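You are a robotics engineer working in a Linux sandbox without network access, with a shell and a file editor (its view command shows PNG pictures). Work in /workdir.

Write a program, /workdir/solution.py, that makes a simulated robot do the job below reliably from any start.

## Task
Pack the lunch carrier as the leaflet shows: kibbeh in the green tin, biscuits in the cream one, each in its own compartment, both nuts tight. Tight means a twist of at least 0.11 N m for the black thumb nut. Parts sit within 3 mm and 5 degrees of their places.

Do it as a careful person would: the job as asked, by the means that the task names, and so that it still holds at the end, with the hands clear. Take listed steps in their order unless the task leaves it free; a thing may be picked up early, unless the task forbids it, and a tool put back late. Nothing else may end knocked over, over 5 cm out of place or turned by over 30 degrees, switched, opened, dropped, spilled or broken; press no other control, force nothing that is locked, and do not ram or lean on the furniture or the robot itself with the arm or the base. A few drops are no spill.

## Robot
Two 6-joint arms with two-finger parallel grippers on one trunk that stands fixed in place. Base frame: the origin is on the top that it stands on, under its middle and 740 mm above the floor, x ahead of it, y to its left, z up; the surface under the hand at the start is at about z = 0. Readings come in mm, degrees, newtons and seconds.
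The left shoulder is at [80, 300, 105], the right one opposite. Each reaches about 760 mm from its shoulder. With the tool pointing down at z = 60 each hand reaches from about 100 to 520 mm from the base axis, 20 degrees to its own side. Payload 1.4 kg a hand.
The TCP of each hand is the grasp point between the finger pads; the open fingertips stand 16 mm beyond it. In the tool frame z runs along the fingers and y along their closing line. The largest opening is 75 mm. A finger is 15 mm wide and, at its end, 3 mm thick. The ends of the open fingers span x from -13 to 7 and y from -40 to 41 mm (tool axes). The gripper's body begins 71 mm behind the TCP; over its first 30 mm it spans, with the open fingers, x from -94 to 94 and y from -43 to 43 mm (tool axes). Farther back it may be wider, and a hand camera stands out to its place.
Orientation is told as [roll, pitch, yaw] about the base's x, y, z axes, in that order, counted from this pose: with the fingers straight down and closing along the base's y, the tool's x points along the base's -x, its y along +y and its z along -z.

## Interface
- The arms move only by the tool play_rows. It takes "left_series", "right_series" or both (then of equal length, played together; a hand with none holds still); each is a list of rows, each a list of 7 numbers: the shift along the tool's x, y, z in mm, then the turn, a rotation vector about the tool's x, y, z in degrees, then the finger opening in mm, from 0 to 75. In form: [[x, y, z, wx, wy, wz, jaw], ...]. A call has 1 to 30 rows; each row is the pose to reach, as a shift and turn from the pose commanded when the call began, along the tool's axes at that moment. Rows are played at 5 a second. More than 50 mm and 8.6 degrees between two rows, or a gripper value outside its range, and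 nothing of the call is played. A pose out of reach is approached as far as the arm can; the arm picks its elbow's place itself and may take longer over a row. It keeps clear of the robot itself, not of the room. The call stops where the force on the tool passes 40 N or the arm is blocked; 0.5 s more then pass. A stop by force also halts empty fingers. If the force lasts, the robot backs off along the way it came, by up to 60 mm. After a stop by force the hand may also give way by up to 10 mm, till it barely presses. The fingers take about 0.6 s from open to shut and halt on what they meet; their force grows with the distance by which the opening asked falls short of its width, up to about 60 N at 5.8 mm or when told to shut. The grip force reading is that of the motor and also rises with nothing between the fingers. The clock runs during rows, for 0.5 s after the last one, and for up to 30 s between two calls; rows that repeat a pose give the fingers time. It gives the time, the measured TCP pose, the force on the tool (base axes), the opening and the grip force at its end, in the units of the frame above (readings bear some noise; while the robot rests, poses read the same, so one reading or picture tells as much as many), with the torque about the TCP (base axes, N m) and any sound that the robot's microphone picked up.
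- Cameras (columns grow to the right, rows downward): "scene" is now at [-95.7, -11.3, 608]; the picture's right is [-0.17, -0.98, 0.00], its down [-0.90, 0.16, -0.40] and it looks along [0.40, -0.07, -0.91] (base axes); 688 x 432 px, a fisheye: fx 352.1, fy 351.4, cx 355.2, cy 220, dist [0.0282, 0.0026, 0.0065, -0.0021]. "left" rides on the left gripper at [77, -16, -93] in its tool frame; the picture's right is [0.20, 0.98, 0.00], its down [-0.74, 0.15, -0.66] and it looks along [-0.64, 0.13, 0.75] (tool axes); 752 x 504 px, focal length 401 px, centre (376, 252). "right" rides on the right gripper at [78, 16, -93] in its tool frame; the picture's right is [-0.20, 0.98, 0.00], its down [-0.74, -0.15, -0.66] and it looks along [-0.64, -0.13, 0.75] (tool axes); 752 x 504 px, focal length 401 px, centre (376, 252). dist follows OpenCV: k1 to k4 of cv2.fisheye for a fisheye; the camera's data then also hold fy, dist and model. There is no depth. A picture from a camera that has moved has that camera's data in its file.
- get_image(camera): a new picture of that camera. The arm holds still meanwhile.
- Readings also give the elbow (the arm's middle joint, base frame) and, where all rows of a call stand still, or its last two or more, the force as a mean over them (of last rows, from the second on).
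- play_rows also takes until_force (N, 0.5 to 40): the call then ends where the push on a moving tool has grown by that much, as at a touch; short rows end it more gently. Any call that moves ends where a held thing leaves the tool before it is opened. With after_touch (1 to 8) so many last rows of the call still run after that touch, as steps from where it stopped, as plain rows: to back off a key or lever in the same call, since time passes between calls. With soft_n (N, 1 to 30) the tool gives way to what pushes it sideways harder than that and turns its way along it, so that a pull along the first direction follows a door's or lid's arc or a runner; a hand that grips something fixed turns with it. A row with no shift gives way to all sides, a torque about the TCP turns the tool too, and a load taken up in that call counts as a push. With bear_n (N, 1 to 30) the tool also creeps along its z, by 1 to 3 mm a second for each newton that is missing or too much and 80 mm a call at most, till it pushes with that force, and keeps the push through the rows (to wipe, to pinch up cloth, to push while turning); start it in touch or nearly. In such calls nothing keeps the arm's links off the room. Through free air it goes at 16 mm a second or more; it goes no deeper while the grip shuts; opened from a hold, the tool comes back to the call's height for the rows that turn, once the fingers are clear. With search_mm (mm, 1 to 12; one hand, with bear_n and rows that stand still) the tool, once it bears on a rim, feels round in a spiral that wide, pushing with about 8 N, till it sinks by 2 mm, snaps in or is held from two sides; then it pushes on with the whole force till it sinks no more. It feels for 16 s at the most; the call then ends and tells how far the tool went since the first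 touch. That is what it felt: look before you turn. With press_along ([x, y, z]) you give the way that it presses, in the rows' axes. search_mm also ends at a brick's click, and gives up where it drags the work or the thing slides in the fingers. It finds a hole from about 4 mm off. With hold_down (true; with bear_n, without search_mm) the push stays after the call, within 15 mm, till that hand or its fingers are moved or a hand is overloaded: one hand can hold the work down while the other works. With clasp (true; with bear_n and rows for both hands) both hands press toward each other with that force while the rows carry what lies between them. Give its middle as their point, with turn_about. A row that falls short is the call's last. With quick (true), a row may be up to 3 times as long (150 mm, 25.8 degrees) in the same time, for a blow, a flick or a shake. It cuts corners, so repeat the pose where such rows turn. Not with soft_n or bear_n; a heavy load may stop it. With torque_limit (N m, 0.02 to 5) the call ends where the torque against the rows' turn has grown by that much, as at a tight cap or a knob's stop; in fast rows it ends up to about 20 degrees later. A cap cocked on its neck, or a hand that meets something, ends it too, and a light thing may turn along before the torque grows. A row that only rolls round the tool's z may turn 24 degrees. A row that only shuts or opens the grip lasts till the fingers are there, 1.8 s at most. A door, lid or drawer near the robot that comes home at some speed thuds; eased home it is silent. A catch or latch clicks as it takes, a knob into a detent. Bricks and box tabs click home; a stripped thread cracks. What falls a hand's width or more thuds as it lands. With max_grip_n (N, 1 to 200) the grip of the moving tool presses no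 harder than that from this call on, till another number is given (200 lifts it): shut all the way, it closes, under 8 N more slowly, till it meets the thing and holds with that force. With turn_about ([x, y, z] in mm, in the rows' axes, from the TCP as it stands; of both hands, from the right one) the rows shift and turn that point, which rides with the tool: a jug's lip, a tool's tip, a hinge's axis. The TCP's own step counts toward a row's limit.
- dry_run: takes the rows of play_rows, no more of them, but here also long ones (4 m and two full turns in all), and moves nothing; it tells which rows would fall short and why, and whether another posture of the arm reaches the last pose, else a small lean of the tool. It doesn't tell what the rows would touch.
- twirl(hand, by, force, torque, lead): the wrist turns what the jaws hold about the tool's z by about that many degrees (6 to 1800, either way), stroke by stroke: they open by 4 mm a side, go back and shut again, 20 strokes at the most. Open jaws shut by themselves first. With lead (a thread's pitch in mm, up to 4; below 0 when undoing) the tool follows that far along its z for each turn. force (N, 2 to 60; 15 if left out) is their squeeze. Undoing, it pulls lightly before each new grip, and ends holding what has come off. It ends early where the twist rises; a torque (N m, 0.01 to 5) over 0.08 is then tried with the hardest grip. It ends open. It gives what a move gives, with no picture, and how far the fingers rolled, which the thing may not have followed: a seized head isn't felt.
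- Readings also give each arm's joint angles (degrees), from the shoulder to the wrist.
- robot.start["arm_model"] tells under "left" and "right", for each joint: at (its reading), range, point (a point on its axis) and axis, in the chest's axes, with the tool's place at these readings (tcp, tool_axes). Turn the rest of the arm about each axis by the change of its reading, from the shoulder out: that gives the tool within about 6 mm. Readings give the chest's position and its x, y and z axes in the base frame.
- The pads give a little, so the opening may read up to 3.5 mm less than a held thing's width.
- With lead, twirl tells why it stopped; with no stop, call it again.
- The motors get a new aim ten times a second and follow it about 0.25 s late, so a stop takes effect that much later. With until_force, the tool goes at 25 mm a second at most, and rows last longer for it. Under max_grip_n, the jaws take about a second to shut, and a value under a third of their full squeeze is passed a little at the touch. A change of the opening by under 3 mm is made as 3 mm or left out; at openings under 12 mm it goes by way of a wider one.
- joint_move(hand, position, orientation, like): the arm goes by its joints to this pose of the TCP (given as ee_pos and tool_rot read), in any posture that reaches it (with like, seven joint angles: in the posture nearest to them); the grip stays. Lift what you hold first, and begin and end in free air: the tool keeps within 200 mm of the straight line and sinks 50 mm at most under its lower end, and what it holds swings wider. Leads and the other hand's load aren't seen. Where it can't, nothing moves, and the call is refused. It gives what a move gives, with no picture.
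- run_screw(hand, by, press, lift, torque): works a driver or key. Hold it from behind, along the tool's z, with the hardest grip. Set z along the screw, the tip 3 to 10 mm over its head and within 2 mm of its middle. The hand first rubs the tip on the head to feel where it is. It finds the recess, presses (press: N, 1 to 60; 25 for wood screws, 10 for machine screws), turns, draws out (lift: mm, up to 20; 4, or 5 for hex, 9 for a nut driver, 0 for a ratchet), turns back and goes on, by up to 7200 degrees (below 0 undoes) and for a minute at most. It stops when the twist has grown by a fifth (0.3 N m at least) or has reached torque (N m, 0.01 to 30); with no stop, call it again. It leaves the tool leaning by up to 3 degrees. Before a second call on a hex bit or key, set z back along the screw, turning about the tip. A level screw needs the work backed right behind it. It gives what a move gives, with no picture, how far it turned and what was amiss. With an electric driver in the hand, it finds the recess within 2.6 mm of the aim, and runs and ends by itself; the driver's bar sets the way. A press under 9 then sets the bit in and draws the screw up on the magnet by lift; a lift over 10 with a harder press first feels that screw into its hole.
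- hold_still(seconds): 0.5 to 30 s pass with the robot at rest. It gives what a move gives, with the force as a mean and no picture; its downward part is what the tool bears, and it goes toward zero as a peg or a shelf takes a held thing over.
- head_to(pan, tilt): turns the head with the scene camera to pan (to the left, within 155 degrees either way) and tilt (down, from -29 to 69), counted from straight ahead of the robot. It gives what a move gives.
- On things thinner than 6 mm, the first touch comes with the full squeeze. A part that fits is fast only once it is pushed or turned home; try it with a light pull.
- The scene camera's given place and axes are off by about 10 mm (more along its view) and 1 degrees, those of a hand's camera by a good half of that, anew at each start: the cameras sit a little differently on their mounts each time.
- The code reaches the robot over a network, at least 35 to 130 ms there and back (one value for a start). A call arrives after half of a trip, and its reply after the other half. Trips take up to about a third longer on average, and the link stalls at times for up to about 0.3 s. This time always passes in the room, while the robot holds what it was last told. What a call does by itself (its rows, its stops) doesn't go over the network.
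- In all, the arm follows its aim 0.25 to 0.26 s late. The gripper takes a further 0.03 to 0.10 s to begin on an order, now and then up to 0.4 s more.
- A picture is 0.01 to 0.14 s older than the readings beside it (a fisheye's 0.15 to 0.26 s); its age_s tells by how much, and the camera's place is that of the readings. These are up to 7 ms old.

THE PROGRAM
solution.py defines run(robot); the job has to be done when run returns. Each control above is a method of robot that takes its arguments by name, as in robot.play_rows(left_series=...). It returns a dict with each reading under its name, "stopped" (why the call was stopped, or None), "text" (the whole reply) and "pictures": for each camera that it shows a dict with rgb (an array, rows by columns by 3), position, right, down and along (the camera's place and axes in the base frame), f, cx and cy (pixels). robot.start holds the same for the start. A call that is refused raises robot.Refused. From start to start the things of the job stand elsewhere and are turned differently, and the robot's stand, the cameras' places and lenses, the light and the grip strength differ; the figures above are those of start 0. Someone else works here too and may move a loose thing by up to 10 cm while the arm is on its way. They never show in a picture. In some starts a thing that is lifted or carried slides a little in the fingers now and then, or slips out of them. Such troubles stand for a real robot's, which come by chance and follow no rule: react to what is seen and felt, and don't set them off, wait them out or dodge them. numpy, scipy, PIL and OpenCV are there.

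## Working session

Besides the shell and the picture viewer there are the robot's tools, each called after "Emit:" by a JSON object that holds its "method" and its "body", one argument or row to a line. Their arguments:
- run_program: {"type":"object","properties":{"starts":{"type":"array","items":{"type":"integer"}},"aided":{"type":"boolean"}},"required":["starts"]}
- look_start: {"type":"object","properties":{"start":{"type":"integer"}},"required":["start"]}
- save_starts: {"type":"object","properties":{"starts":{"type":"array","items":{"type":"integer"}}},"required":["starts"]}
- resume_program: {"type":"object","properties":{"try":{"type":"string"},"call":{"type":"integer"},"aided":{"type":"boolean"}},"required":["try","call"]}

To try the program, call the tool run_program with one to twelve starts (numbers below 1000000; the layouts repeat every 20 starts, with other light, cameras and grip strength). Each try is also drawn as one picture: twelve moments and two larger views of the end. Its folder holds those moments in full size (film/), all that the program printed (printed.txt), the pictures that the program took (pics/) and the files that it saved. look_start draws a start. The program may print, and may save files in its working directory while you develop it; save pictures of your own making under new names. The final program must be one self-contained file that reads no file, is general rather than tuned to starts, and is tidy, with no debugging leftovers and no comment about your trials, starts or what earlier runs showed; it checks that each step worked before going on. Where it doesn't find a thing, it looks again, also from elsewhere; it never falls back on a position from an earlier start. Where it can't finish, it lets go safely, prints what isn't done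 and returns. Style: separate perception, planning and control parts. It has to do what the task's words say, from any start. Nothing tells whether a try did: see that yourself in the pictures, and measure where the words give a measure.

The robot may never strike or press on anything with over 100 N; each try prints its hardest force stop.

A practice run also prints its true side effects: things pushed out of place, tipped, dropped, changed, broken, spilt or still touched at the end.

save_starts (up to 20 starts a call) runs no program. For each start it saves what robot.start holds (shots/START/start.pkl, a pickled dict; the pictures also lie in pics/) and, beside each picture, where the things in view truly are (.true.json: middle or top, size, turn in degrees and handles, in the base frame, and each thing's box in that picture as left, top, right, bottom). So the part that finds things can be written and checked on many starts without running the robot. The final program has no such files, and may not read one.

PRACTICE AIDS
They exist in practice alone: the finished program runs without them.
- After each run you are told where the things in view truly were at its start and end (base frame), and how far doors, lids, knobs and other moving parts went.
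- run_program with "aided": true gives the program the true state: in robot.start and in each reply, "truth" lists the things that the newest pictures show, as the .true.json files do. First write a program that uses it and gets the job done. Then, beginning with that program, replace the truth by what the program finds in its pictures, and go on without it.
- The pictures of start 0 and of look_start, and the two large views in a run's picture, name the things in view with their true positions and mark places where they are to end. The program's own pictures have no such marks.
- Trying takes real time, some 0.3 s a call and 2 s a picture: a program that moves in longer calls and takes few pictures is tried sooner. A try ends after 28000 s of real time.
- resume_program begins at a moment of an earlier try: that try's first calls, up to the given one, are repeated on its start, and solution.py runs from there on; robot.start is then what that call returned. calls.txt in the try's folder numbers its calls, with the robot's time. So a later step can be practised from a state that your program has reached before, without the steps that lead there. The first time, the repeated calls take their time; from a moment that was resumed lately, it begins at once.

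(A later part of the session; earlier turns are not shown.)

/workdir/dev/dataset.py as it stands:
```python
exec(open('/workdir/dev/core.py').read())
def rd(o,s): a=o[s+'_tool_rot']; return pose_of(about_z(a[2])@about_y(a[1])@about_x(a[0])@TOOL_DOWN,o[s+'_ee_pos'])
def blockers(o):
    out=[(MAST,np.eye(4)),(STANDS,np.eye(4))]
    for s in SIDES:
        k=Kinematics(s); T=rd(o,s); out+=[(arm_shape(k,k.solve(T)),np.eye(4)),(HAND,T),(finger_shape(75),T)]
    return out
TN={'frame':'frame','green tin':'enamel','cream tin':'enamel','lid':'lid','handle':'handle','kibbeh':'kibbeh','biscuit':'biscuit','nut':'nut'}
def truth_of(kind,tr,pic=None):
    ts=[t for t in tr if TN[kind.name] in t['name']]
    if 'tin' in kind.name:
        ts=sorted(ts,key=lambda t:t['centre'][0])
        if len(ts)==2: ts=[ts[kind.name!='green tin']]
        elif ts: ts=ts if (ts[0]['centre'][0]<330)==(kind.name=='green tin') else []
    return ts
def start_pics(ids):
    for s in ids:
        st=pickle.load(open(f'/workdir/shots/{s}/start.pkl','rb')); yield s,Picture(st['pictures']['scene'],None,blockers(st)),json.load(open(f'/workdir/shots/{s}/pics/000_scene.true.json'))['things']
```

```bash
cd /workdir; cat dev/relerr.py; cat src/d_survey.py
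```

```text
# error of held thing minus error of frame in the same picture, in axes (away from camera, left, up), per run and kind
exec(open('/workdir/dev/dataset.py').read())
import glob,collections
KN={k.name:k for k in KINDS}; TN={'frame':'frame','green tin':'enamel','cream tin':'enamel','lid':'lid','handle':'handle','nut':'nut'}
kinds=sys.argv[2].split(',')
for d in sorted(glob.glob(f'/workdir/runs/{sys.argv[1]}*'),key=lambda d:int(d.split('start')[1])):
    L=pickle.load(open(d+'/log.pkl','rb')); F,S=pickle.load(open(d+'/fits.pkl','rb')); D=collections.defaultdict(list)
    for f in F:
        if f['who']=='measure' and f['others'] and f['others'][0][0] in kinds and f['tool'] is not None:
            tr=L[f['call']]['out']['truth']; tr=tr['things'] if isinstance(tr,dict) else tr
            def err(k,T):
                t=Thing(KN[k],T); c=[x for x in tr if TN[k] in x['name']]
                if not c: return np.full(4,np.nan)
                x=min(c,key=lambda x:length(x['centre']-t.middle)); return np.append(t.middle-x['centre'],wrap(yaw_of(T)-x['yaw'],180)*(not KN[k].round))
            k,T=f['others'][0]; eh=err(k,T); ef=err('frame',f['after'][0]); 
            if k=='nut':
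                post=min((apply(f['after'][0],[e*78,0,0]) for e in ENDS),key=lambda p:length(p[:2]-T[:2,3]))
                ef[:3]+=np.cross(np.radians([0,0,ef[3]]),post-f['after'][0][:3,3]); ef[3]=0
            ray=T[:3,3]-f['pose'][:3,3]; A=about_z(bearing(ray)); r=eh-ef
            D[k,round(180-tilt_of(f['tool']),-1),round(tilt_of(pose_of(np.eye(3)))+np.degrees(np.arctan2(length(ray[:2]),-ray[2])),-1)].append([*(r[:3]@A),r[3],*(eh[:3]@A),*(ef[:3]@A)])
    for k,v in D.items():
        v=np.array(v); m=np.nanmedian(v,0); print(d.split('start')[1],k,len(v),'rel',m[:4].round(1),'sd',np.nanstd(v,0)[:4].round(1),'held',m[4:7].round(1),'frame',m[7:].round(1))


# ======================================================================================
# Perception: finding things on the table
# ======================================================================================

def wood_among(tints):
    """The wood's tint in one picture's light."""
    warm = (tints[:, 1] > 0.08) & (tints[:, 1] < 0.35) & (tints[:, 2] > 0.2)
    return np.median(tints[warm], 0).astype(np.float32) if warm.sum() > 50 else np.float32([4.9, 0.19, 0.36])


def likeness(kind, colours, wood, shadow=0.0):
    """How like the kind's colour some colours are, if they may be darker by a shadow."""
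    errors = tint_of(colours) - wood - kind.tint
    errors[..., 0] += np.clip(-errors[..., 0], 0, shadow)
    return np.exp(-0.5 * length(errors / kind.leeway) ** 2)


def disc(radius):
    cells = np.arange(-int(radius / Overhead.CELL), int(radius / Overhead.CELL) + 1) * Overhead.CELL
    return (np.hypot(*np.meshgrid(cells, cells)) <= radius).astype(np.uint8)


class Overhead:
    """A picture redrawn as a map of the table: rows run along x, columns along y."""

    CELL = 3.0
    PLACES = np.stack(np.meshgrid(np.arange(-130, 640, CELL), np.arange(-690, 690, CELL), indexing="ij"), -1)

    def __init__(self, picture):
        self.picture = picture
        self.seen = self.shown(12)
        self.seen &= length(self.points(0) - picture.eye) < 4.0 * picture.eye[2]
        tints = tint_of(self.colours(0))
        self.wood = wood_among(tints[self.seen])
        self.tints = cv2.blur(tints - self.wood, (2, 2))
        bleached = np.clip(self.tints[..., :1], 0, 0.6) * [0.15, -0.12, -0.12]
        self.wooden = self.seen & np.all(np.abs(self.tints - bleached) < [0.75, 0.14, 0.15], -1)

    def points(self, height):
        return np.dstack([self.PLACES, np.full(self.PLACES.shape[:2], height)])

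    def shown(self, height, things=()):
        return self.picture.shows(self.points(height).reshape(-1, 3), things).reshape(self.PLACES.shape[:2])

    def colours(self, height):
        return self.picture.sample(self.picture.rgb, self.picture.project(self.points(height)))

    def mean_over(self, values, kernel):
        """The mean of the values that are in view, under a kernel around each cell."""
        kernel = kernel.astype(np.float32)
        total, area = (cv2.filter2D((layer * self.seen).astype(np.float32), -1, kernel) for layer in (values, 1.0))
        return total / np.maximum(area, 0.4 * kernel.sum())

    def candidates(self, kind):
        """Places where the kind's colour stands out amid wood, the clearest first."""
        colours = self.colours(kind.patch[0, 2] + 4)
        alike = likeness(kind, colours, self.wood)
        if kind.small:
            ground = cv2.medianBlur(colours.astype(np.uint8), 27).astype(np.float32)
            alike *= np.clip((tint_of(colours) - tint_of(ground)) @ kind.contrast, 0, 1)
        inner, outer = kind.spot
        ring = disc(outer + 12)
        ring -= np.pad(disc(outer), (len(ring) - len(disc(outer))) // 2)
        scores = self.mean_over(alike, disc(inner)) - self.mean_over(alike, ring)
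        scores *= np.clip(self.mean_over(self.wooden, ring) / 0.55, 0, 1) ** 2 * self.seen
        peaks = (scores > 0.1) & (scores >= cv2.dilate(scores, disc(outer)))
        order = np.argsort(-scores[peaks])
        return list(zip(self.PLACES[peaks][order], scores[peaks][order]))

    def boards(self):
        """Where the wood is the paler one of the boards."""
        paleness = cv2.GaussianBlur(self.tints @ np.float32([0.15, -1, -0.5]), (0, 0), 1.5)
        values = paleness[self.wooden & (self.PLACES[..., 0] > 100)]
        split = values.mean()
        for _ in range(8):
            split = (np.median(values[values < split]) + np.median(values[values >= split])) / 2
        return paleness > split


def has_its_colour(picture, thing):
    """Whether a good part of a thing has its kind's colour; the rest may lie in deep shade."""
    points = apply(thing.pose, thing.kind.patch)
    points = points[picture.shows(points)]
    if len(points) == 0:
        return True
    colours = picture.sample(picture.rgb, picture.project(points)[None])[0]
    wood = wood_among(tint_of(picture.rgb[::6, ::6].reshape(-1, 3)))
    return np.percentile(likeness(thing.kind, colours, wood, 1.0 if picture.close else 0.0), 72) > 0.004


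def share_in_view(picture, thing, others=()):
    return picture.shows(apply(thing.pose, thing.shape.cloud[::4]), others).mean()


def resting(kind, middle, tilt=0.0, yaw=0.0, ground=4.0):
    """A thing of this kind that lies with its middle above a point."""
    thing = Thing(kind, pose_of(about_z(yaw) @ about_y(tilt)))
    thing.pose = shift(middle[0] - thing.middle[0], middle[1] - thing.middle[1], ground - thing.bottom) @ thing.pose
    return thing


def level(thing):
    """Takes a thing that seems all but upright as upright."""
    if tilt_of(thing.pose) < (8 if thing.kind.small else 2):
        thing.pose = upright(thing.middle - about_z(yaw_of(thing.pose)) @ thing.shape.middle, yaw_of(thing.pose))


def fit_swung(picture, thing, doubt, pivot, axis, angles, others=()):
    """Fits a thing from starts that are swung by each of some angles, till one fits very well; keeps the best."""
    start, found = thing.pose, []
    for angle in angles:
        thing.pose = turned_about(start, pivot, angle * axis)
        result = fit(picture, [thing], doubt, others=others)
        found.append((result.overall - 0.01 * np.sqrt(abs(angle)), result, thing.pose))
        if result.overall > 0.76 or (abs(angle) > 10 and max(option[0] for option in found) > 0.5):
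            break
    _, result, thing.pose = max(found, key=lambda option: option[0])
    return result


def refit(picture, thing, doubt, others):
    """The match and the fitted copy of one thing; a handle is hard to place end-on, and a tin's dividers form a cross."""
    found = Thing(thing.kind, thing.pose)
    angles = (0, 2, -2, 4, -4) if thing.kind is HANDLE and picture.close else (0,)
    result = fit_swung(picture, found, doubt, thing.middle, thing.pose[:3, 1], angles, others)
    if thing.shape is GREEN_TIN.shape:
        twin = Thing(thing.kind, found.pose @ upright((0, 0, 0), 90))
        rival = refine(picture, [twin], [twin.pose], doubt, others)
        if rival.support > result.support + 5 * thing.sure:
            found, result = twin, rival
    found.doubt = result.doubt
    return result.overall * (result.evidence[0] > 3), found


def identify(picture, kind, middle, spread, tilt=0, ground=4.0, others=()):
    """The match and the fit of a kind that lies with a tilt about a place; spread is that place's covariance."""
    doubt = doubt_of([0, 0, 0, 2, 2, 72.0 if 0 < tilt < 180 else 1.0 if kind.round else 36.0])
    doubt[:3, :3] = spread
    return refit(picture, resting(kind, middle, tilt, ground=ground), doubt, others)


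@dataclass(eq=False)
class Seat:
    """A part's place in the frame's axes, the height at which it begins to go in, and who sits there."""
    kind: Kind
    pose: np.ndarray
    entry: float
    thing: Thing = None


class Carrier:
    """The frame with the parts that have been put on it; each has some play, as shifts and turns, in its seat."""

    PLAY = {GREEN_TIN: (0.6, 0.6, 0.2, 0.15, 0.15, 0.4), CREAM_TIN: (0.6, 0.6, 0.3, 0.2, 0.2, 0.4),
            KIBBEH: (2, 2, 1, 2, 2, 1), BISCUIT: (2, 2, 1, 2, 2, 1), LID: (1.1, 1.1, 0.7, 0.5, 0.5, 1),
            HANDLE: (0.7, 0.7, 1.2, 4, 0.6, 0.5), NUT: (0.3, 0.3, 0.7, 1, 1, 1)}

    def __init__(self, frame):
        self.frame = frame
        quarters = list(itertools.product((23, -23), (23, -23)))
        self.seats = [Seat(GREEN_TIN, shift(z=8), 90), *[Seat(KIBBEH, shift(x, y, 12), 48) for x, y in quarters],
                      Seat(CREAM_TIN, shift(z=48), 90), *[Seat(BISCUIT, shift(x, y, 52), 88) for x, y in quarters],
                      Seat(LID, shift(z=82), 88), Seat(HANDLE, shift(z=LID_TOP), POST_TOP),
                      *[Seat(NUT, shift(end * POST_X, 0, THREAD_START), POST_TOP) for end in ENDS]]
        self.doubt = None
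        self.loosen()

    @property
    def things(self):
        return [self.frame] + [seat.thing for seat in self.seats if seat.thing]

    def free_seats(self, kind):
        return [seat for seat in self.seats if seat.kind is kind and not seat.thing]

    def spread(self, common, share=1.0):
        """The joint doubt from one about the whole stack and from a share of each part's play."""
        return joint_doubt(self.things, common, [doubt_of(share * np.array(self.PLAY[thing.kind]), self.frame.pose[:3, :3])
                                                 for thing in self.things[1:]])

    def arrange(self, doubt):
        """Takes all parts to be in the middle of their seats, on a frame that has this doubt."""
        for seat in self.seats:
            if seat.thing:
                seat.thing.pose = self.frame.pose @ seat.pose
        self.doubt = self.spread(doubt)

    def loosen(self, spread=3.0, swing=1.5):
        """Forgets the fine measurements, which hold only for the posture in which they were taken."""
        self.frame.pose = upright(self.frame.pose[:3, 3] * [1, 1, 0], yaw_of(self.frame.pose))
        self.arrange(doubt_of([spread, spread, 1.5, 0.5, 0.5, swing]))

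    def allow_swing(self, point, angle):
        """Minds that the stack may have turned round a point by about this angle."""
        arm = lever(self.frame.pose[:3, 3] - point)
        self.doubt = self.doubt + self.spread(arm @ doubt_of([1, 1, 0, 0, 0, angle]) @ arm.T, 0.0)

    def measure(self, picture, others=(), least=0.35):
        """Fits the whole stack, and gives the fit if it is there."""
        before = [thing.pose for thing in self.things]
        result = fit(picture, self.things, self.doubt + self.spread(STEP_DOUBT, 0.2), others)
        if result.overall < least:
            for thing, pose in zip(self.things, before):
                thing.pose = pose
            return None
        self.doubt = result.doubt
        return result

    def relocate(self, picture):
        """Finds the stack anew, where it was or else up to a hand's width from there."""
        for spread in (5, 45):
            self.loosen(spread, 14)
            if self.measure(picture, least=0.5):
                break
        self.loosen()

    def local(self, pose):
        return inverse(self.frame.pose) @ pose

    def admit(self, picture, seat, thing):
        """Counts a thing as packed if a picture shows it well in a seat, and tells whether it does."""
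        seat.thing = thing
        number = self.things.index(thing)
        self.arrange(self.doubt[:6, :6])
        part = slice(6 * number, 6 * number + 6)
        self.doubt[part, part] += doubt_of([0, 0, 2, 0, 0, 0] if seat.entry == POST_TOP else [3, 3, 3, 2, 2, 1])
        result = self.measure(picture)
        seen = result and result.match[number] > (0.33 if thing.kind in FOOD else 0.45)
        seat.thing = None
        accepted = bool(seen) and self.accept(seat, thing)
        self.loosen()
        return accepted

    def accept(self, seat, thing):
        """Counts a thing as packed if its pose is that of a seat, and tells whether it is."""
        local = self.local(thing.pose)
        error = local[:3, 3] - seat.pose[:3, 3]
        food = thing.kind in FOOD
        if (length(error[:2]) > (9 if food else 3.5) or error[2] > (4 if food or seat.entry == POST_TOP else 2.5)
                or tilt_of(local) > 20 or not (thing.kind.round or abs(wrap(yaw_of(local), 180)) < 4)):
            return False
        seat.thing = thing
        if food:
            seat.pose = shift(*error[:2]) @ seat.pose
        return True


STEP_DOUBT = doubt_of([0.5, 0.5, 0.5, 0.2, 0.2, 0.2])
TRIP_DOUBT = doubt_of([4, 4, 2, 1.5, 1.5, 1.5])


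class Scene:
    """What is known to be on the table."""

    def __init__(self):
        self.loose = []
        self.held = None
        self.lost = None
        self.carrier = None
        self.mistakes = []
        self.overhead = None
        self.clutter = np.zeros((0, 3))

    @property
    def things(self):
        return self.loose + ([self.held] if self.held else []) + (self.carrier.things if self.carrier else [])

    def loose_ones(self, kind):
        return [thing for thing in self.loose if thing.kind is kind]

    def lacking(self, kind):
        return kind.count - sum(thing.kind is kind for thing in self.things)

    def near(self, place, radius, without=None):
        return [thing for thing in self.things if thing is not without
                and length(thing.middle[:2] - place[:2]) < radius + thing.shape.radius]

    def taken(self, place, margin):
        """Whether a known thing stands at this place."""
        column = np.array([(*place[:2], z) for z in (8, 14, 20, 30, 50)])
        return any(thing.shape.distance(apply(inverse(thing.pose), column)).min() < margin
                   for thing in self.near(place, margin))

    def discover(self, picture, overhead=None):
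        """Adds the things that a picture shows; one seen from close by takes the place of one that is not sure."""
        overhead = overhead or Overhead(picture)
        for kind in KINDS:
            unsure = [thing for thing in self.loose_ones(kind) if picture.close and not thing.sure]
            if self.lacking(kind) + len(unsure) <= 0:
                continue
            found = []
            for place, score in overhead.candidates(kind)[:kind.count + 4]:
                if self.taken(place, 6) or min(length(place - (60, y)) for y in (300, -300)) > 640:
                    continue
                ray = np.append(place, 16) - picture.eye
                spread = np.diag([4.5, 4.5, 1.5]) ** 2 + 16 * np.outer(ray, ray) / ray[2] ** 2
                match, thing = identify(picture, kind, place, spread, others=self.near(place, 120))
                errors = sum(other is kind and length(where - thing.middle) < 25 for other, where in self.mistakes)
                if match > 0.45 and has_its_colour(picture, thing) and share_in_view(picture, thing) > 0.6:
                    found.append((score * match ** 2 * 0.3 ** errors, thing))
            for merit, thing in sorted(found, key=lambda pair: -pair[0]):
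                if merit < 0.06 or self.taken(thing.middle, 8):
                    continue
                if self.lacking(kind) <= 0 and unsure and merit > 0.25 and length(thing.middle - picture.eye) < 250:
                    unsure.sort(key=lambda other: -length(other.middle - thing.middle))
                    self.loose.remove(unsure.pop())
                if self.lacking(kind) > 0:
                    self.add(thing)

    def discover_on_carrier(self, picture, kind):
        """Adds a thing of this kind that lies on the carrier; one that sits well counts as packed."""
        carrier = self.carrier
        seats = carrier.free_seats(kind)
        places = [seat.pose[:2, 3] for seat in seats] + list(itertools.product((-35, 0, 35), repeat=2)) * kind.small
        found = [identify(picture, kind, apply(carrier.frame.pose, [*place, 0]), np.diag([9, 9, 7]) ** 2, tilt,
                          min(seats[0].pose[2, 3], LID_TOP) + 5, carrier.things) for place in places for tilt in kind.tilts]
        for match, thing in sorted(found, key=lambda pair: -pair[0] - 0.06 * pair[1].standing):
            known = any(other.kind is kind and length(other.middle - thing.middle) < 22 for other in self.things)
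            if match > 0.45 and not known and has_its_colour(picture, thing):
                thing.sure = True
                if not any(carrier.accept(seat, thing) for seat in seats):
                    self.loose.append(thing)
                return

    def add(self, thing):
        if thing.kind is FRAME:
            self.carrier = Carrier(thing)
        else:
            self.loose.append(thing)

    def take(self, thing):
        self.loose.remove(thing)
        self.held, thing.views = thing, ()

    def follow_held(self, picture, tool):
        """Measures the held thing, which may have slid or swung between the pads; False if it is not there."""
        held = self.held
        angles = (0,) if held.kind in FOOD else (0, 2, -2, 4, -4, 7, -7, *np.outer(np.arange(12, 90, 8), ENDS).ravel())
        arm = lever(held.pose[:3, 3] - tool[:3, 3])
        doubt = arm @ doubt_of([3, 0.7, 3, 1.5, 0.3 if held.kind in FOOD else 3, 1.5], tool[:3, :3]) @ arm.T
        return fit_swung(picture, held, doubt, apply(tool, [0, 0, 5]), tool[:3, 1], angles).overall > 0.3

    def follow(self, picture, thing, slack=TRIP_DOUBT):
        """Measures a loose thing anew; False, and nothing changed, if it is not where it was."""
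        others = self.near(thing.middle, 100, thing)
        return self.adopt(picture, thing, *refit(picture, thing, thing.doubt + slack, others))

    def examine(self, picture, thing, slack=TRIP_DOUBT):
        """Like follow, but also finds out how a small thing lies, by what fits this and its last views best."""
        others = self.near(thing.middle, 100, thing)
        match, former = refit(picture, thing, thing.doubt + slack, others)
        if not thing.kind.small or (match > 0.8 and thing.standing):
            return self.adopt(picture, thing, match, former)
        ground = thing.bottom if thing.bottom > 24 else np.clip(thing.bottom, 2, 6)
        found = [(match + 0.03, former)] + [identify(picture, thing.kind, thing.middle, np.diag([6, 6, 3]) ** 2, tilt, ground, others)
                                            for tilt in thing.kind.tilts]

        def merit(pair):
            earlier = [refit(view, pair[1], doubt_of([5, 5, 3, 2, 2, 3]), others)[0] for view in thing.views]
            return np.mean([pair[0], *earlier]) - 0.04 * (not pair[1].standing)

        best = max(found, key=merit)
        thing.views = (*thing.views[-2:], picture)
        return self.adopt(picture, thing, *best)

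    @staticmethod
    def adopt(picture, thing, match, found):
        if match < 0.48 or not has_its_colour(picture, found):
            return False
        spin = yaw_of(inverse(found.pose) @ thing.pose) * thing.kind.round
        thing.pose, thing.doubt, thing.sure = found.pose @ upright((0, 0, 0), spin), found.doubt, True
        level(thing)
        return True

    def update(self, picture, target):
        """Brings the target and its neighbours up to date; False if the target is not there."""
        there = self.examine(picture, target)
        if not there:
            self.mistakes.append((target.kind, target.middle))
            self.loose.remove(target)
        for thing in self.near(target.middle, 70, target):
            if (thing in self.loose and share_in_view(picture, thing, self.near(thing.middle, 100, thing)) > 0.9
                    and not self.follow(picture, thing)):
                self.loose.remove(thing)
        self.discover(picture)
        return there

    def map_clutter(self, overhead):
        """Whatever is neither wood nor a known thing stands in the way; the white leaflet leans back."""
        self.overhead = overhead
        other = (overhead.shown(0, self.things) & overhead.seen & ~overhead.wooden).astype(np.uint8)
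        other = cv2.morphologyEx(cv2.morphologyEx(other, cv2.MORPH_CLOSE, disc(4)), cv2.MORPH_OPEN, disc(24))
        ahead = (overhead.PLACES[..., 0] > 400) & (np.abs(overhead.PLACES[..., 1]) < 480)
        white = other & ahead & (overhead.tints[..., 0] > 0.25) & (overhead.tints[..., 2] < -0.2)
        count, labels, stats, _ = cv2.connectedComponentsWithStats(white.astype(np.uint8))
        heights = 55.0 * other
        if count > 1:
            leaflet = np.maximum.accumulate(labels == 1 + stats[1:, cv2.CC_STAT_AREA].argmax(), axis=0)
            heights = np.where(leaflet, 1.9 * overhead.CELL * np.cumsum(leaflet, axis=0), heights)
        points = np.dstack([overhead.PLACES, heights])[::2, ::4].reshape(-1, 3)
        self.clutter = points[points[:, 2] > 0]

    def obstacles(self, without=None):
        return np.concatenate([self.clutter, FIXTURES] + [apply(thing.pose, thing.shape.cloud) for thing in self.things
                                                          if thing is not without and thing is not self.held])

    def free_spots(self, radius, without=None):
        """Points, well apart, on the table or on a board, that have level bare wood all round."""
        overhead = self.overhead
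        places = overhead.PLACES
        bare = overhead.wooden.copy()
        if without is not None:
            bare |= length(places - without.middle[:2]) < without.shape.radius + 15
        on_board = overhead.mean_over(overhead.boards(), disc(radius + 8))
        free = (overhead.mean_over(bare, disc(radius + 8)) > 0.93) & (np.abs(on_board - 0.5) > 0.38)
        vacant = np.ones(bare.shape, np.uint8)
        cells = np.round((self.obstacles(without)[:, :2] - places[0, 0]) / overhead.CELL).astype(int)
        vacant[tuple(cells.clip(0, np.array(bare.shape) - 1).T)] = 0
        room = cv2.distanceTransform(vacant, cv2.DIST_L2, 5) * overhead.CELL
        free &= overhead.seen & (room > radius + 12) & (places[..., 0] > 80)
        spots = []
        for cell in np.argwhere(free)[np.argsort(-room[free])][::3]:
            place = places[tuple(cell)]
            if all(length(place - spot[:2]) > 45 for spot in spots):
                spots.append(np.array([*place, BOARD_HEIGHT * (on_board[tuple(cell)] > 0.5)]))
        return spots
```

```bash
cd /workdir; sed -e 's/D\[k,round.*/print(d[-2:],f["call"],k,(r[:3]@A).round(1),round(r[3],1),"held",(eh[:3]@A).round(1),"frame",(ef[:3]@A).round(1),"z",round(T[2,3],1),"m",round(f.get("match",0),2) if np.isscalar(f.get("match",0)) else "")/' dev/relerr.py > dev/relerr1.py; python dev/relerr1.py 036 nut; cat src/c_vision.py
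```

```text
26 1048 nut [ 1.7  0.5 -0.9] -0.0 held [ 1.6  0.8 -0.2] frame [-0.2  0.3  0.7] z 126.3 m 
26 1052 nut [ 2.1  0.9 -0.7] -0.0 held [ 1.7  0.1 -0.2] frame [-0.3 -0.8  0.5] z 123.3 m 
26 1067 nut [ 2.3  0.1 -1.6] -0.0 held [ 1.9 -0.  -1.7] frame [-0.4 -0.2 -0.1] z 110.8 m 
26 1070 nut [ 2.1  0.4 -1. ] -0.0 held [ 2.1  0.3 -0.6] frame [-0.  -0.1  0.4] z 126.9 m 
26 1075 nut [ 1.6  1.  -0.4] -0.0 held [1.7 1.1 0. ] frame [0.1 0.1 0.4] z 122.5 m 
26 1080 nut [ 1.2  0.3 -1. ] -0.0 held [ 1.  -0.3 -0.3] frame [-0.2 -0.6  0.7] z 122.2 m 
26 1091 nut [ 2.   0.  -0.7] -0.0 held [ 1.   1.8 -1.1] frame [-0.9  1.8 -0.4] z 110.4 m 
26 1094 nut [ 2.4 -1.4 -0.5] -0.0 held [ 1.8 -0.6 -0.6] frame [-0.6  0.8 -0.1] z 122.9 m 
26 1099 nut [ 2.2  0.9 -1. ] -0.0 held [1.4 0.2 0.4] frame [-0.8 -0.7  1.4] z 120.9 m 
26 1105 nut [ 1.7  1.3 -1.5] -0.0 held [ 1.6  1.2 -0.8] frame [-0.1 -0.1  0.7] z 123.7 m 
26 1117 nut [ 2.3  0.6 -0.9] -0.0 held [ 1.7 -0.3 -0.3] frame [-0.5 -0.9  0.6] z 104.2 m 
26 1143 nut [ 0.1 -0.  -0.1] 0.0 held [ 0.1  0.3 -0.9] frame [-0.   0.4 -0.8] z 129.6 m 
26 1149 nut [-0.5 -0.3 -0.4] 0.0 held [-0.1  0.5 -1.3] frame [ 0.3  0.8 -0.9] z 121.2 m 
26 1163 nut [ 0.   0.1 -1. ] 0.0 held [ 0.   0.5 -2.1] frame [ 0.   0.4 -1.1] z 110.4 m 
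26 1166 nut [-0.8 -0.4 -0.4] 0.0 held [-0.5 -0.2 -1.2] frame [ 0.3  0.3 -0.7] z 126.3 m 
26 1171 nut [-0.4 -0.4 -0.7] 0.0 held [ 0.3  0.3 -1.6] frame [ 0.7  0.7 -0.9] z 120.9 m 
26 1181 nut [-1.8  0.2 -0.8] 0.0 held [-0.9  0.8 -2.3] frame [ 1.   0.6 -1.5] z 109.2 m 
26 1184 nut [-0.5 -0.3 -0.8] 0.0 held [ 0.  -0.1 -1.3] frame [ 0.5  0.2 -0.5] z 123.2 m 
26 1190 nut [-1.4  0.3 -0.5] 0.0 held [-0.8  0.5 -1.1] frame [ 0.6  0.2 -0.5] z 120.5 m 
26 1201 nut [-1.   0.1 -1.1] 0.0 held [-0.4 -0.1 -1.7] frame [ 0.6 -0.3 -0.6] z 103.8 m 


# ======================================================================================
# Perception: pictures, and fitting shapes to their edges
# ======================================================================================

def tint_of(colours):
    """Logarithms of brightness, of red over green and of green over blue."""
    logs = np.log(colours + 4)
    return np.stack([logs[..., 1], logs[..., 0] - logs[..., 1], logs[..., 1] - logs[..., 2]], -1)


class Picture:
    """One camera picture, its pose, and the parts of the robot that stand in its view."""

    DIRECTIONS = 8

    def __init__(self, shot, pose=None, blockers=()):
        self.rgb = np.asarray(shot["rgb"], np.float32)
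        self.focus = np.array([shot["f"], shot.get("fy", shot["f"])])
        self.centre = np.array([shot["cx"], shot["cy"]])
        self.distortion = shot["dist"] if shot.get("model") == "fisheye" else None
        self.close = self.distortion is None
        if pose is None:
            pose = pose_of(np.array([shot["right"], shot["down"], shot["along"]]).T, shot["position"])
        self.pose = pose
        self.blockers = list(blockers)
        self.size = np.array(self.rgb.shape[1::-1])
        self.tones = cv2.GaussianBlur(np.sqrt(self.rgb * 255), (0, 0), 0.7)

    @property
    def eye(self):
        return self.pose[:3, 3]

    def yellowness(self):
        """The same picture with tones in which flutes and shadows hardly show."""
        twin = copy.copy(self)
        tints = tint_of(cv2.GaussianBlur(self.rgb, (0, 0), 0.9) + 8)
        twin.tones = tints @ np.float32([[12, 0], [-190, 0], [125, 30]])
        twin.__dict__.pop("edge_maps", None)
        return twin

    def project(self, points):
        local = (points - self.eye) @ self.pose[:3, :3]
        if self.distortion is None:
            return self.centre + self.focus * local[..., :2] / np.maximum(local[..., 2:], 1.0)
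        angle = np.arctan2(length(local[..., :2]), local[..., 2])
        angle = angle * np.polyval([*self.distortion[::-1], 1.0], angle ** 2)
        return self.centre + self.focus * unit(local[..., :2]) * angle[..., None]

    def contains(self, pixels, border=3):
        return np.all((pixels > border) & (pixels < self.size - 1 - border), axis=-1)

    def shows(self, points, things=()):
        """Which points lie in the picture and are hidden neither by the robot nor by these things."""
        shown = self.contains(self.project(points))
        for shape, pose, grow in ([(shape, pose, 1.0) for shape, pose in self.blockers]
                                  + [(thing.shape, thing.pose, -0.3) for thing in things]):
            back = inverse(pose)
            shown[shown] = ~shape.hides(apply(back, self.eye), apply(back, points[shown]), grow)
        return shown

    def sample(self, image, pixels):
        """An image's values at a two-dimensional array of pixel positions."""
        return cv2.remap(image, pixels.astype(np.float32), None, cv2.INTER_LINEAR, borderMode=cv2.BORDER_REPLICATE)

    def edge_maps(self):
        """For each direction, how clearly an edge runs across it near each pixel, less the usual."""
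        across, down = (cv2.Sobel(self.tones, cv2.CV_32F, *order) / 8 for order in ((1, 0), (0, 1)))
        xx, xy, yy = (cv2.GaussianBlur(product.sum(2), (0, 0), 1.0)
                      for product in (across * across, across * down, down * down))
        maps = []
        for angle in np.arange(self.DIRECTIONS) * np.pi / self.DIRECTIONS:
            cosine, sine = float(np.cos(angle)), float(np.sin(angle))
            energy = np.clip(xx * cosine ** 2 + 2 * xy * cosine * sine + yy * sine ** 2, 0, xx + yy)
            clarity = np.maximum(np.sqrt(energy) - 1.3 * np.sqrt(xx + yy - energy), 0) / (np.sqrt(energy) + 4)
            maps.append(cv2.GaussianBlur(clarity, (0, 0), 1.3) - 0.6 * cv2.blur(clarity, (21, 21)))
        return np.array(maps)

    def nearest_edges(self, pixels, normals, reach):
        """Offset along each normal to the likeliest edge within reach, and that edge's strength."""
        offsets = np.arange(-reach - 2, reach + 3)
        line = pixels[:, None] + offsets[:, None] * normals[:, None]
        sideways = normals[:, None, ::-1] * [1, -1]
        tones = sum(self.sample(self.tones, line + step * sideways) for step in (-1.2, 0, 1.2)) / 3
        slopes = length(tones[:, 2:] - tones[:, :-2]) / 2
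        before, here, after = slopes[:, :-2], slopes[:, 1:-1], slopes[:, 2:]
        strengths = np.where((here > before) & (here >= after), here, 0)
        offsets = offsets[2:-2] + 0.5 * (before - after) / np.minimum(before - 2 * here + after, -1e-6) * (strengths > 0)
        best = np.argmax(strengths / (strengths + 8) * np.exp(-1.2 * (offsets / reach) ** 2), 1)
        return offsets[np.arange(len(best)), best], strengths[np.arange(len(best)), best]


class Outline:
    """The edge points of some things that a picture should show."""

    def __init__(self, picture, things, others=()):
        found = []
        for number, thing in enumerate(things):
            points, stretches, outer = thing.shape.edges_seen_from(apply(inverse(thing.pose), picture.eye))
            found.append((apply(thing.pose, points), stretches @ thing.pose[:3, :3].T, outer,
                          np.full(len(points), number)))
        points, stretches, outer, owners = (np.concatenate(column) for column in zip(*found))
        shown = picture.shows(points, [*things, *others])
        self.points, self.outer, self.owners = points[shown], outer[shown], owners[shown]
        self.pixels = picture.project(self.points)
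        runs = picture.project(self.points + stretches[shown]) - self.pixels
        self.normals = unit(runs)[:, ::-1] * [1, -1]
        self.weights = np.minimum(length(runs) / 8, 1) * np.where(self.outer, 1.0, 0.6)


def lever(arm):
    """How a shift and turn about a point moves something at an offset from that point."""
    matrix = np.eye(6)
    matrix[:3, 3:] = np.radians(np.cross(np.eye(3), arm).T)
    return matrix


def nudged(pose, step):
    """A pose after a shift and a turn about its own origin, both along the base's axes."""
    return pose_of(rotation(step[3:]) @ pose[:3, :3], pose[:3, 3] + step[:3])


def nudge_between(first, second):
    return np.concatenate([second[:3, 3] - first[:3, 3], rotation_vector(second[:3, :3] @ first[:3, :3].T)])


def doubt_of(sizes, axes=np.eye(3)):
    """Covariance of a pose from the standard deviations of its shifts and turns along some axes."""
    frame = np.kron(np.eye(2), axes)
    return frame @ np.diag(np.square(sizes)) @ frame.T


def joint_doubt(things, common, plays):
    """The doubt about a group that moves as its first member does, and whose others have some play besides."""
    levers = np.vstack([lever(thing.pose[:3, 3] - things[0].pose[:3, 3]) for thing in things])
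    return levers @ common @ levers.T + block_diag(np.zeros((6, 6)), *plays)


def search(picture, things, doubt, others=()):
    """Moves a rigid group, within the doubt about its first member, to where the edges fit best."""
    starts = [thing.pose for thing in things]
    origin = starts[0][:3, 3]
    radius = things[0].shape.radius
    distance = length(origin - picture.eye)
    step = 2.5 * distance / picture.focus[0]
    view = np.roll(np.linalg.svd((origin - picture.eye)[None])[2], -1, 0).T
    spread = np.linalg.cholesky(view.T @ doubt[:3, :3] @ view)
    strides = [step, step, step * distance / radius] / np.diag(spread)
    grid = np.array(list(itertools.product(*[np.arange(-(2.7 // s), 2.7 // s + 1) * s for s in strides])))
    grid = grid[length(grid) < 2.8]
    shifts = (grid @ spread.T @ view.T).astype(np.float32)
    turn_step = min(np.degrees(step / radius), 15.0)
    turn_count = min(2.5 * np.sqrt(doubt[5, 5]), 180) // turn_step
    best_score, best_poses = -np.inf, starts
    for angle in np.arange(-turn_count, turn_count + 1) * turn_step:
        for thing, start in zip(things, starts):
            thing.pose = turned_about(start, origin, [0, 0, angle])
        outline = Outline(picture, things, others)
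        if outline.weights.sum() < 3:
            continue
        picks = np.searchsorted(np.cumsum(outline.weights), np.linspace(0.01, 0.99, 120) * outline.weights.sum())
        bins = np.round(np.arctan2(*outline.normals[picks].T[::-1]) * picture.DIRECTIONS / np.pi).astype(int)
        pixels = picture.project(outline.points[picks] + shifts[:, None]).round().astype(int).clip(0, picture.size - 1)
        scores = picture.edge_maps[bins % picture.DIRECTIONS, pixels[..., 1], pixels[..., 0]].mean(1)
        scores -= 0.004 * (length(grid) ** 2 + angle ** 2 / doubt[5, 5])
        if scores.max() > best_score:
            best_score = scores.max()
            best_poses = [shift(*shifts[scores.argmax()]) @ thing.pose for thing in things]
    for thing, pose in zip(things, best_poses):
        thing.pose = pose


@dataclass
class Fit:
    """How well fitted things match a picture, and what the picture tells about their poses."""
    match: np.ndarray
    evidence: np.ndarray
    information: np.ndarray
    doubt: np.ndarray

    @property
    def overall(self):
        return float(self.match @ self.evidence / max(self.evidence.sum(), 1e-6))

    @property
    def support(self):
        """Grows with each edge that is found and falls with each that is not; hidden ones count for nothing."""
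        return float((self.match - 0.4) @ self.evidence)


def refine(picture, things, expected, doubt, others=(), reaches=(5, 4, 3, 2, 2)):
    """Adjusts the things' poses to nearby edges, weighed against the expected poses and their doubt."""
    count = len(things)
    stiffness = np.linalg.inv(doubt)
    result = Fit(np.zeros(count), np.zeros(count), np.zeros_like(doubt), doubt)
    for reach in reaches:
        outline = Outline(picture, things, others)
        if len(outline.points) < 8:
            break
        offsets, strengths = picture.nearest_edges(outline.pixels, outline.normals, reach)
        pulls = np.stack([((picture.project(outline.points + 0.1 * axis) - outline.pixels) * outline.normals).sum(1)
                          for axis in np.eye(3)], 1) / 0.1
        arms = outline.points - np.array([thing.pose[:3, 3] for thing in things])[outline.owners]
        slopes = np.zeros((len(pulls), count, 6))
        slopes[np.arange(len(pulls)), outline.owners] = np.hstack([pulls, np.radians(np.cross(arms, pulls))])
        slopes = slopes.reshape(len(pulls), -1)
        strayed = np.concatenate([nudge_between(pose, thing.pose) for pose, thing in zip(expected, things)])
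        clear = np.clip(strengths / 2.5 - 0.4, 0, 1)
        step = np.zeros(6 * count)
        for _ in range(5):
            weights = outline.weights * clear / (1 + ((offsets - slopes @ step) / (0.3 * reach)) ** 2) / 0.6 ** 2
            information = slopes.T @ (slopes * weights[:, None])
            step = np.linalg.solve(information + stiffness, slopes.T @ (weights * offsets) - stiffness @ strayed)
        for thing, part in zip(things, step.reshape(-1, 6)):
            thing.pose = nudged(thing.pose, part)
        agreed = clear * np.exp(-0.5 * ((offsets - slopes @ step) / 0.9) ** 2)
        evidence = np.bincount(outline.owners, outline.weights, count)
        match = np.bincount(outline.owners, outline.weights * agreed, count) / np.maximum(evidence, 1e-6)
        result = Fit(match, evidence, information, np.linalg.inv(information + stiffness))
    return result


def fit(picture, things, doubt, others=()):
    """Fits a group of things, whose poses have this joint doubt."""
    if things[0].kind is BISCUIT:
        picture = picture.yellowness
    expected = [thing.pose for thing in things]
    search(picture, things, doubt[:6, :6], others)
    return refine(picture, things, expected, doubt, others)
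```

```bash
cd /workdir; grep -n "advance biscuit" runs/036_start37/trace.txt | head -3; grep -v "fit[0-9]* " runs/036_start37/trace.txt | tail -48 | cut -c1-200
```

```text
205:459 770s advance biscuit
221:492 842s advance biscuit
234:520 884s advance biscuit
670 1187s recover Trouble('the biscuit is not where it was')
672 1192s take_stock lid err[-2.4  0.5 -4.4] t1.0/0; handle err[-3.2  0.  -0.9] y0.0 t0.6/0; nut err[-2.   0.9  2.5] t0.4/0; nut err[-0.2 -0.1 -5.4] t0.3/0; frame err[0.1 0.1 0. ] y0.2 t0.0/0; green t
672 1192s advance biscuit
672 1192s search biscuit
732 1517s advance biscuit
732 1517s choose left lean23 cost4.7 at[237.2 582.2  24.4]
735 1534s TROUBLE advance Trouble('the biscuit is not where it was')
735 1534s recover Trouble('the biscuit is not where it was')
737 1538s take_stock lid err[-2.4  0.5 -4.4] t1.0/0; handle err[-3.2  0.  -0.9] y0.0 t0.6/0; nut err[-2.   0.9  2.5] t0.4/0; nut err[-0.2 -0.1 -5.4] t0.3/0; biscuit err[209.8 526.  -58.3] t0.8/0; fram
737 1538s advance biscuit
737 1538s choose left lean12 cost4.7 at[365.8 661.    6.7]
740 1545s TROUBLE advance Trouble('the biscuit is not where it was')
740 1545s recover Trouble('the biscuit is not where it was')
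742 1549s take_stock lid err[-2.4  0.5 -4.4] t1.0/0; handle err[-3.2  0.  -0.9] y0.0 t0.6/0; nut err[-2.   0.9  2.5] t0.4/0; nut err[-0.2 -0.1 -5.4] t0.3/0; frame err[-0.4 -0.3  0. ] y-0.4 t0.0/0; gre
742 1549s advance biscuit
742 1549s search biscuit
743 1549s advance biscuit
743 1549s choose right lean24 cost4.6 at[389.5 -73.8  17.2]
746 1557s TROUBLE advance Trouble('the biscuit is not where it was')
746 1557s recover Trouble('the biscuit is not where it was')
748 1588s take_stock lid err[-0.6  0.  -2.8] t0.0/0; handle err[-3.2  0.  -0.9] y0.0 t0.6/0; nut err[-2.   0.9  2.5] t0.4/0; nut err[-0.2 -0.1 -5.4] t0.3/0; frame err[-0.3  0.  -0. ] y-0.4 t0.0/0; gre
748 1588s advance biscuit
748 1588s search biscuit
800 1876s advance biscuit
800 1876s choose left lean20 cost6.0 at[248.7 232.4  17.9]
805 1895s TROUBLE advance Trouble('the biscuit is not where it was')
805 1895s recover Trouble('the biscuit is not where it was')
808 1912s take_stock lid err[-0.6  0.  -2.8] t0.0/0; handle err[-3.2  0.  -0.9] y0.0 t0.6/0; nut err[-2.   0.9  2.5] t0.4/0; nut err[-0.2 -0.1 -5.4] t0.3/0; biscuit err[ 163.5 -126.3  -47.7] t0.2/0; f
808 1912s advance biscuit
808 1912s choose left lean12 cost4.5 at[319.5   8.7  17.3]
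811 1920s TROUBLE advance Trouble('the biscuit is not where it was')
811 1920s recover Trouble('the biscuit is not where it was')
813 1935s take_stock lid err[-0.6  0.  -2.8] t0.0/0; handle err[-3.2  0.  -0.9] y0.0 t0.6/0; nut err[-2.   0.9  2.5] t0.4/0; nut err[-0.2 -0.1 -5.4] t0.3/0; frame err[-0.3 -0.2  0. ] y-0.5 t0.0/0; gre
813 1935s advance biscuit
813 1935s search biscuit
865 2204s advance biscuit
865 2204s choose left lean20 cost6.0 at[248.  225.6  17.4]
870 2224s TROUBLE advance Trouble('the biscuit is not where it was')
870 2224s recover Trouble('the biscuit is not where it was')
873 2259s take_stock lid err[-0.6  0.  -2.8] t0.0/0; handle err[-3.2  0.  -0.9] y0.0 t0.6/0; nut err[-2.   0.9  2.5] t0.4/0; nut err[-0.2 -0.1 -5.4] t0.3/0; frame err[0.5 0.1 0. ] y1.3 t0.0/0; green t
873 2259s advance biscuit
873 2259s search biscuit
946 2651s !! {'right hand out of reach, approached as far as the arm can': "row 11 (row 11: the arm would meet the robot's body; short by 3.0 mm and 2.0 degrees)"}
946 2651s TROUBLE search Halt("right hand out of reach, approached as far as the arm can: row 11 (row 11: the arm would meet the robot's body; short by 3.0 mm and 2.0 degrees)")
946 2651s recover Halt("right hand out of reach, approached as far as the arm can: row 11 (row 11: the arm would meet the robot's body; short by 3.0 mm and 2.0 degrees)
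948 2656s take_stock lid err[-0.6  0.  -2.8] t0.0/0; handle err[-3.2  0.  -0.9] y0.0 t0.6/0; nut err[-2.   0.9  2.5] t0.4/0; nut err[-0.2 -0.1 -5.4] t0.3/0; frame err[-0.2  0.   0. ] y-0.5 t0.0/0; gre
948 2656s give_up 
948 2656s END real 6073s cpu 1595s
```

```bash
cd /workdir; cat dev/tail.py; for s in 21 23 24 27 29 30 31 35 36 39; do echo "== $s"; grep -E "TROUBLE" runs/036_start$s/trace.txt | cut -d' ' -f4- | cut -c1-110 | sort | uniq -c | sort -rn | head -5; done
```

```text
# ---------------- development only ----------------
import pickle, time, traceback, sys
np.set_printoptions(suppress=True, precision=1, linewidth=200)
class Logged:
    def __init__(s, robot):
        s._r = robot; s.start = robot.start; s.Refused = robot.Refused; s.log = [dict(call='start', kw={}, out=s._strip(robot.start))]; s.truth = robot.start.get('truth'); s.time = 0
    def _strip(s, o):
        o = dict(o); o.pop('text', None) if not o.get('stopped') else None
        if o.get('pictures'): o['pictures'] = {k: {a: b for a, b in p.items() if a != 'rgb'} for k, p in o['pictures'].items()}
        return o
    def __getattr__(s, name):
        f = getattr(s._r, name)
        def call(**kw):
            try: o = f(**kw)
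            except s._r.Refused as e:
                s.log.append(dict(call=name, kw=kw, refused=str(e))); trace('REFUSED', e); raise
            for p in (o.get('pictures') or {}).values(): p['call'] = len(s.log)
            s.log.append(dict(call=name, kw=kw, out=s._strip(o))); s.time = o.get('time_s', s.time)
            if o.get('truth'): s.truth = o['truth']
            odd = {k: v for k, v in o.items() if v and (k in ('stopped', 'heard') or 'reach' in k)}
            if odd: trace('!!', odd)
            return o
        return call
    def things(s, name):
        t = s.truth or []; t = t['things'] if isinstance(t, dict) else t
        return [x for x in t if name in x['name']]
TRACE = open('trace.txt', 'w'); FITS = []; T0 = time.time()
def trace(*a): print(len(R.log)-1, f'{R.time:.0f}s', *a, file=TRACE, flush=True)
import base64
TN = {'frame': 'frame', 'green tin': 'enamel', 'cream tin': 'enamel', 'lid': 'lid', 'handle': 'handle', 'kibbeh': 'kibbeh', 'biscuit': 'biscuit', 'nut': 'nut'}
def versus(t):
    c = [x for x in R.things(TN[t.kind.name])]
    if not c: return f'{t.kind.name} {t.middle} t{tilt_of(t.pose):.0f}'
    x = min(c, key=lambda x: length(x['centre']-t.middle))
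    return f"{t.kind.name} err{t.middle-x['centre']}" + ('' if t.kind.round else f" y{wrap(yaw_of(t.pose)-x['yaw'],180):.1f}") + f" t{tilt_of(t.pose):.1f}/{x['tilt']}"
_pinit = Picture.__init__
def _pi(self, shot, *a, **k): _pinit(self, shot, *a, **k); self.call = shot.get('call', 0)
Picture.__init__ = _pi
_fit = fit
def fit(picture, things, doubt, others=()):
    before = [t.pose for t in things]; r = _fit(picture, things, doubt, others); who = sys._getframe(1).f_code.co_name
    if isinstance(things[0].kind, Kind):
        hand = picture.distortion is None
        FITS.append(dict(call=picture.call, who=who, pose=picture.pose, tool=picture.blockers[0][1] if hand else None, gap=2*picture.blockers[0][0].solids[0].corners[:, 1].min() if hand else 0, kinds=[t.kind.name for t in things], before=before,
                         after=[t.pose for t in things], others=[(t.kind.name, t.pose) for t in others], doubt=doubt, match=r.match, evidence=r.evidence))
        if who == 'fit_swung': FITS[-1]['who'] = who = sys._getframe(2).f_code.co_name; who = FITS[-1]['who'] = sys._getframe(3).f_code.co_name if who == 'refit' else who
        if hand and who not in ('observe', '<listcomp>', 'merit') and (who != 'identify' or r.overall > .45): trace(f' fit{len(FITS)-1}', who, f'm{r.overall:.2f}', versus(things[0]), *([versus(things[-1])] if len(things) > 1 else []))
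    return r
def traced(cls, name, after=None, before=None):
    f = getattr(cls, name)
    def g(self, *a, **k):
        if before: trace(name, before(self, *a, **k))
        try: r = f(self, *a, **k)
        except Exception as e:
            if not getattr(e, 'told', 0): trace('TROUBLE' if isinstance(e, Trouble) else 'ERROR', name, repr(e)[:300]); e.told = 1
            raise
        if after: trace(name, after(self, r, *a, **k))
        return r
    setattr(cls, name, g)
def snap(name):
    j = JOB[0]; car = j.scene.carrier
    SNAPS[len(R.log)-1] = dict(name=name, arms={s: dict(errors=a.calibration.errors, mount=a.calibration.mount, command=a.command, jaw=a.jaw, hold=a.hold) for s, a in j.crew.arms.items()}, head=j.lookout.head_error,
        loose=[(t.kind.name, t.pose, t.doubt) for t in j.scene.loose], held=j.scene.held and (j.scene.held.kind.name, j.scene.held.pose, None), clutter=j.scene.clutter,
        frame=car and car.frame.pose, seats=car and [(s.pose, s.thing is not None) for s in car.seats])
    return name
SNAPS = {}; JOB = []
_jinit = Job.__init__
def _ji(self, robot): _jinit(self, robot); JOB.append(self)
Job.__init__ = _ji
traced(Lookout, 'take_stock', lambda s, r, p: '; '.join(versus(t) for t in s.scene.things))
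traced(Lookout, 'search', None, lambda s, k: k.name)
traced(Adjustment, 'observe', lambda s, r, c, *a: f'{c.side} {r} {c.errors}')
traced(Packer, 'advance', None, lambda s, k: snap(k.name))
traced(Packer, 'choose', lambda s, r, t, j: f'{r.side} lean{180-tilt_of(r.thing.pose@r.grasp):.0f} cost{r.cost:.1f} at{r.thing.middle}')
traced(Packer, 'seat', None, lambda s, arm, seat, goal: f'{seat.pose[:3,3]} heading{yaw_of(goal@inverse(arm.hold)@pose_of(TOOL_DOWN)):.0f}')
traced(Packer, 'set_down', None, lambda s, arm: '')
traced(Arm, 'descend', lambda s, r, goal, *a: f'left {r:.1f} err{nudge_between(goal, s.pose)}')
traced(Arm, 'rub', lambda s, r, goal: f'{r} err{nudge_between(goal, s.pose)}')
traced(Packer, 'insert', lambda s, r, arm, seat, seated: f'{r} {untwist(inverse(seat.pose)@s.scene.carrier.local(s.scene.held.pose))[:3]}')
traced(Arm, 'grip', lambda s, r, h: f'jaw{s.jaw} gap{s.gap} f{s.squeeze}')
traced(Fastener, 'measure', lambda s, r, *a: f'h{s.height:.2f} y{r:.1f} z{s.place[2]:.1f} off{(inverse(s.seat.thing.pose)@s.arm.pose@inverse(s.threading.grasp))[:3,3]} ' + ' '.join(f"{x['name'][:5]}{x['centre']}y{x['yaw']}" for n in ('nut', 'frame') for x in R.things(n) if n != 'nut' or length(x['centre']-s.seat.thing.middle) < 20))
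traced(Fastener, 'stroke', lambda s, r, yaws, torque: f"{r} {torque} M{R.log[-1]['out'][s.arm.side+'_moment']} F{R.log[-1]['out'][s.arm.side+'_force']}")
traced(Fastener, 'approach', lambda s, r: f'{s.arm.side} lean{180-tilt_of(s.threading.grasp):.0f} x{len(s.threading.yaws)} lags {s.lags[0]} {s.lags[1]}', lambda s: snap('fasten'))
def restore(job, text):
    S = pickle.loads(base64.b64decode(text)); KN = {k.name: k for k in KINDS}; sc = job.scene
    sc.clutter = S['clutter']; sc.loose = [Thing(KN[k], T, d) for k, T, d in S['loose']]; sc.held = S['held'] and Thing(KN[S['held'][0]], S['held'][1]); sc.carrier = Carrier(Thing(FRAME, S['frame']))
    for seat, (T, full) in zip(sc.carrier.seats, S['seats']): seat.pose = T; seat.thing = Thing(seat.kind, T) if full else None
    sc.carrier.loosen(); job.lookout.head_error = S['head']
    for s, a in job.crew.arms.items():
        x = S['arms'][s]; a.calibration.errors = x['errors']; a.calibration.mount = x['mount']; a.command = x['command']; a.jaw = x['jaw']; a.hold = x['hold']
traced(Carrier, 'accept', lambda s, r, seat, t: f'{r} {untwist(inverse(seat.pose)@s.local(t.pose))}')
traced(Lookout, 'search_carrier', None, lambda s, k: k.name)
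traced(Job, 'recover', None, lambda s, t: repr(t)[:150])
traced(Job, 'give_up', None, lambda s: '')
traced(Fastener, 'tighten', lambda s, r, *a: f'{r}')
_run = run
def run(robot):
    global R
    R = Logged(robot)
    try: (globals().get('experiment') or _run)(R)
    except Exception: trace(traceback.format_exc()[-900:]); print(traceback.format_exc()[-300:])
    finally:
        trace(f'END real {time.time()-T0:.0f}s cpu {time.process_time():.0f}s'); pickle.dump(R.log, open('log.pkl', 'wb')); pickle.dump((FITS, SNAPS), open('fits.pkl', 'wb'))
== 21
      4 advance Trouble('the biscuit is not where it was')
      2 search Halt("left hand out of reach, approached as far as the arm can: row 20 (row 20: the arm would meet the 
      2 grip Halt('stopped in row 1 (left hand): the held thing left the tool; the commanded pose is now the measured 
      1 grip Halt('stopped in row 1 (right hand): the held thing left the tool; the commanded pose is now the measured
      1 advance Trouble('the fingers missed the biscuit')
== 23
      4 grip Halt('stopped in row 1 (right hand): the held thing left the tool; the commanded pose is now the measured
      3 advance Trouble('the biscuit is not where it was')
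      1 advance Trouble('the fingers missed the biscuit')
== 24
      5 advance Trouble('the biscuit is not where it was')
      4 choose Trouble('neither arm can get hold of the biscuit')
      2 grip Halt('stopped in row 1 (left hand): the held thing left the tool; the commanded pose is now the measured 
== 27
      4 advance Trouble('the biscuit is not where it was')
      2 grip Halt('stopped in row 1 (right hand): the held thing left the tool; the commanded pose is now the measured
      1 choose Trouble('neither arm can get hold of the biscuit')
      1 advance Trouble('the kibbeh is not where it was')
      1 advance Trouble('the kibbeh has moved')
== 29
      5 advance Trouble('the biscuit is not where it was')
      2 grip Halt('stopped in row 1 (left hand): the held thing left the tool; the commanded pose is now the measured 
      1 advance Trouble('the kibbeh lies otherwise than it seemed')
      1 advance Trouble('the fingers missed the biscuit')
== 30
      5 advance Trouble('the biscuit is not where it was')
      1 seat Trouble('the biscuit has slid in the fingers')
      1 grip Halt('stopped in row 1 (left hand): the held thing left the tool; the commanded pose is now the measured 
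      1 advance Halt('stopped in row 1 (left hand): the held thing left the tool; the commanded pose is now the measur
== 31
      6 advance Trouble('the biscuit is not where it was')
      2 grip Halt('stopped in row 1 (right hand): the held thing left the tool; the commanded pose is now the measured
      1 recover Halt('stopped in row 1 (right hand): the held thing left the tool; the commanded pose is now the measu
      1 choose Trouble('neither arm can get hold of the biscuit')
== 35
      3 advance Trouble('the biscuit is not where it was')
      1 grip Halt('stopped in row 1 (left hand): the held thing left the tool; the commanded pose is now the measured 
      1 advance Trouble('the green tin is not where it was')
== 36
      5 advance Trouble('the biscuit is not where it was')
      4 grip Halt('stopped in row 1 (right hand): the held thing left the tool; the commanded pose is now the measured
      2 choose Trouble('neither arm can get hold of the biscuit')
      1 grip Halt('stopped in row 1 (left hand): the held thing left the tool; the commanded pose is now the measured 
      1 advance Trouble('the fingers missed the biscuit')
== 39
      2 advance Trouble('the biscuit is not where it was')
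      1 grip Halt('stopped in row 1 (right hand): the held thing left the tool; the commanded pose is now the measured
      1 advance Trouble('the kibbeh lies otherwise than it seemed')
```

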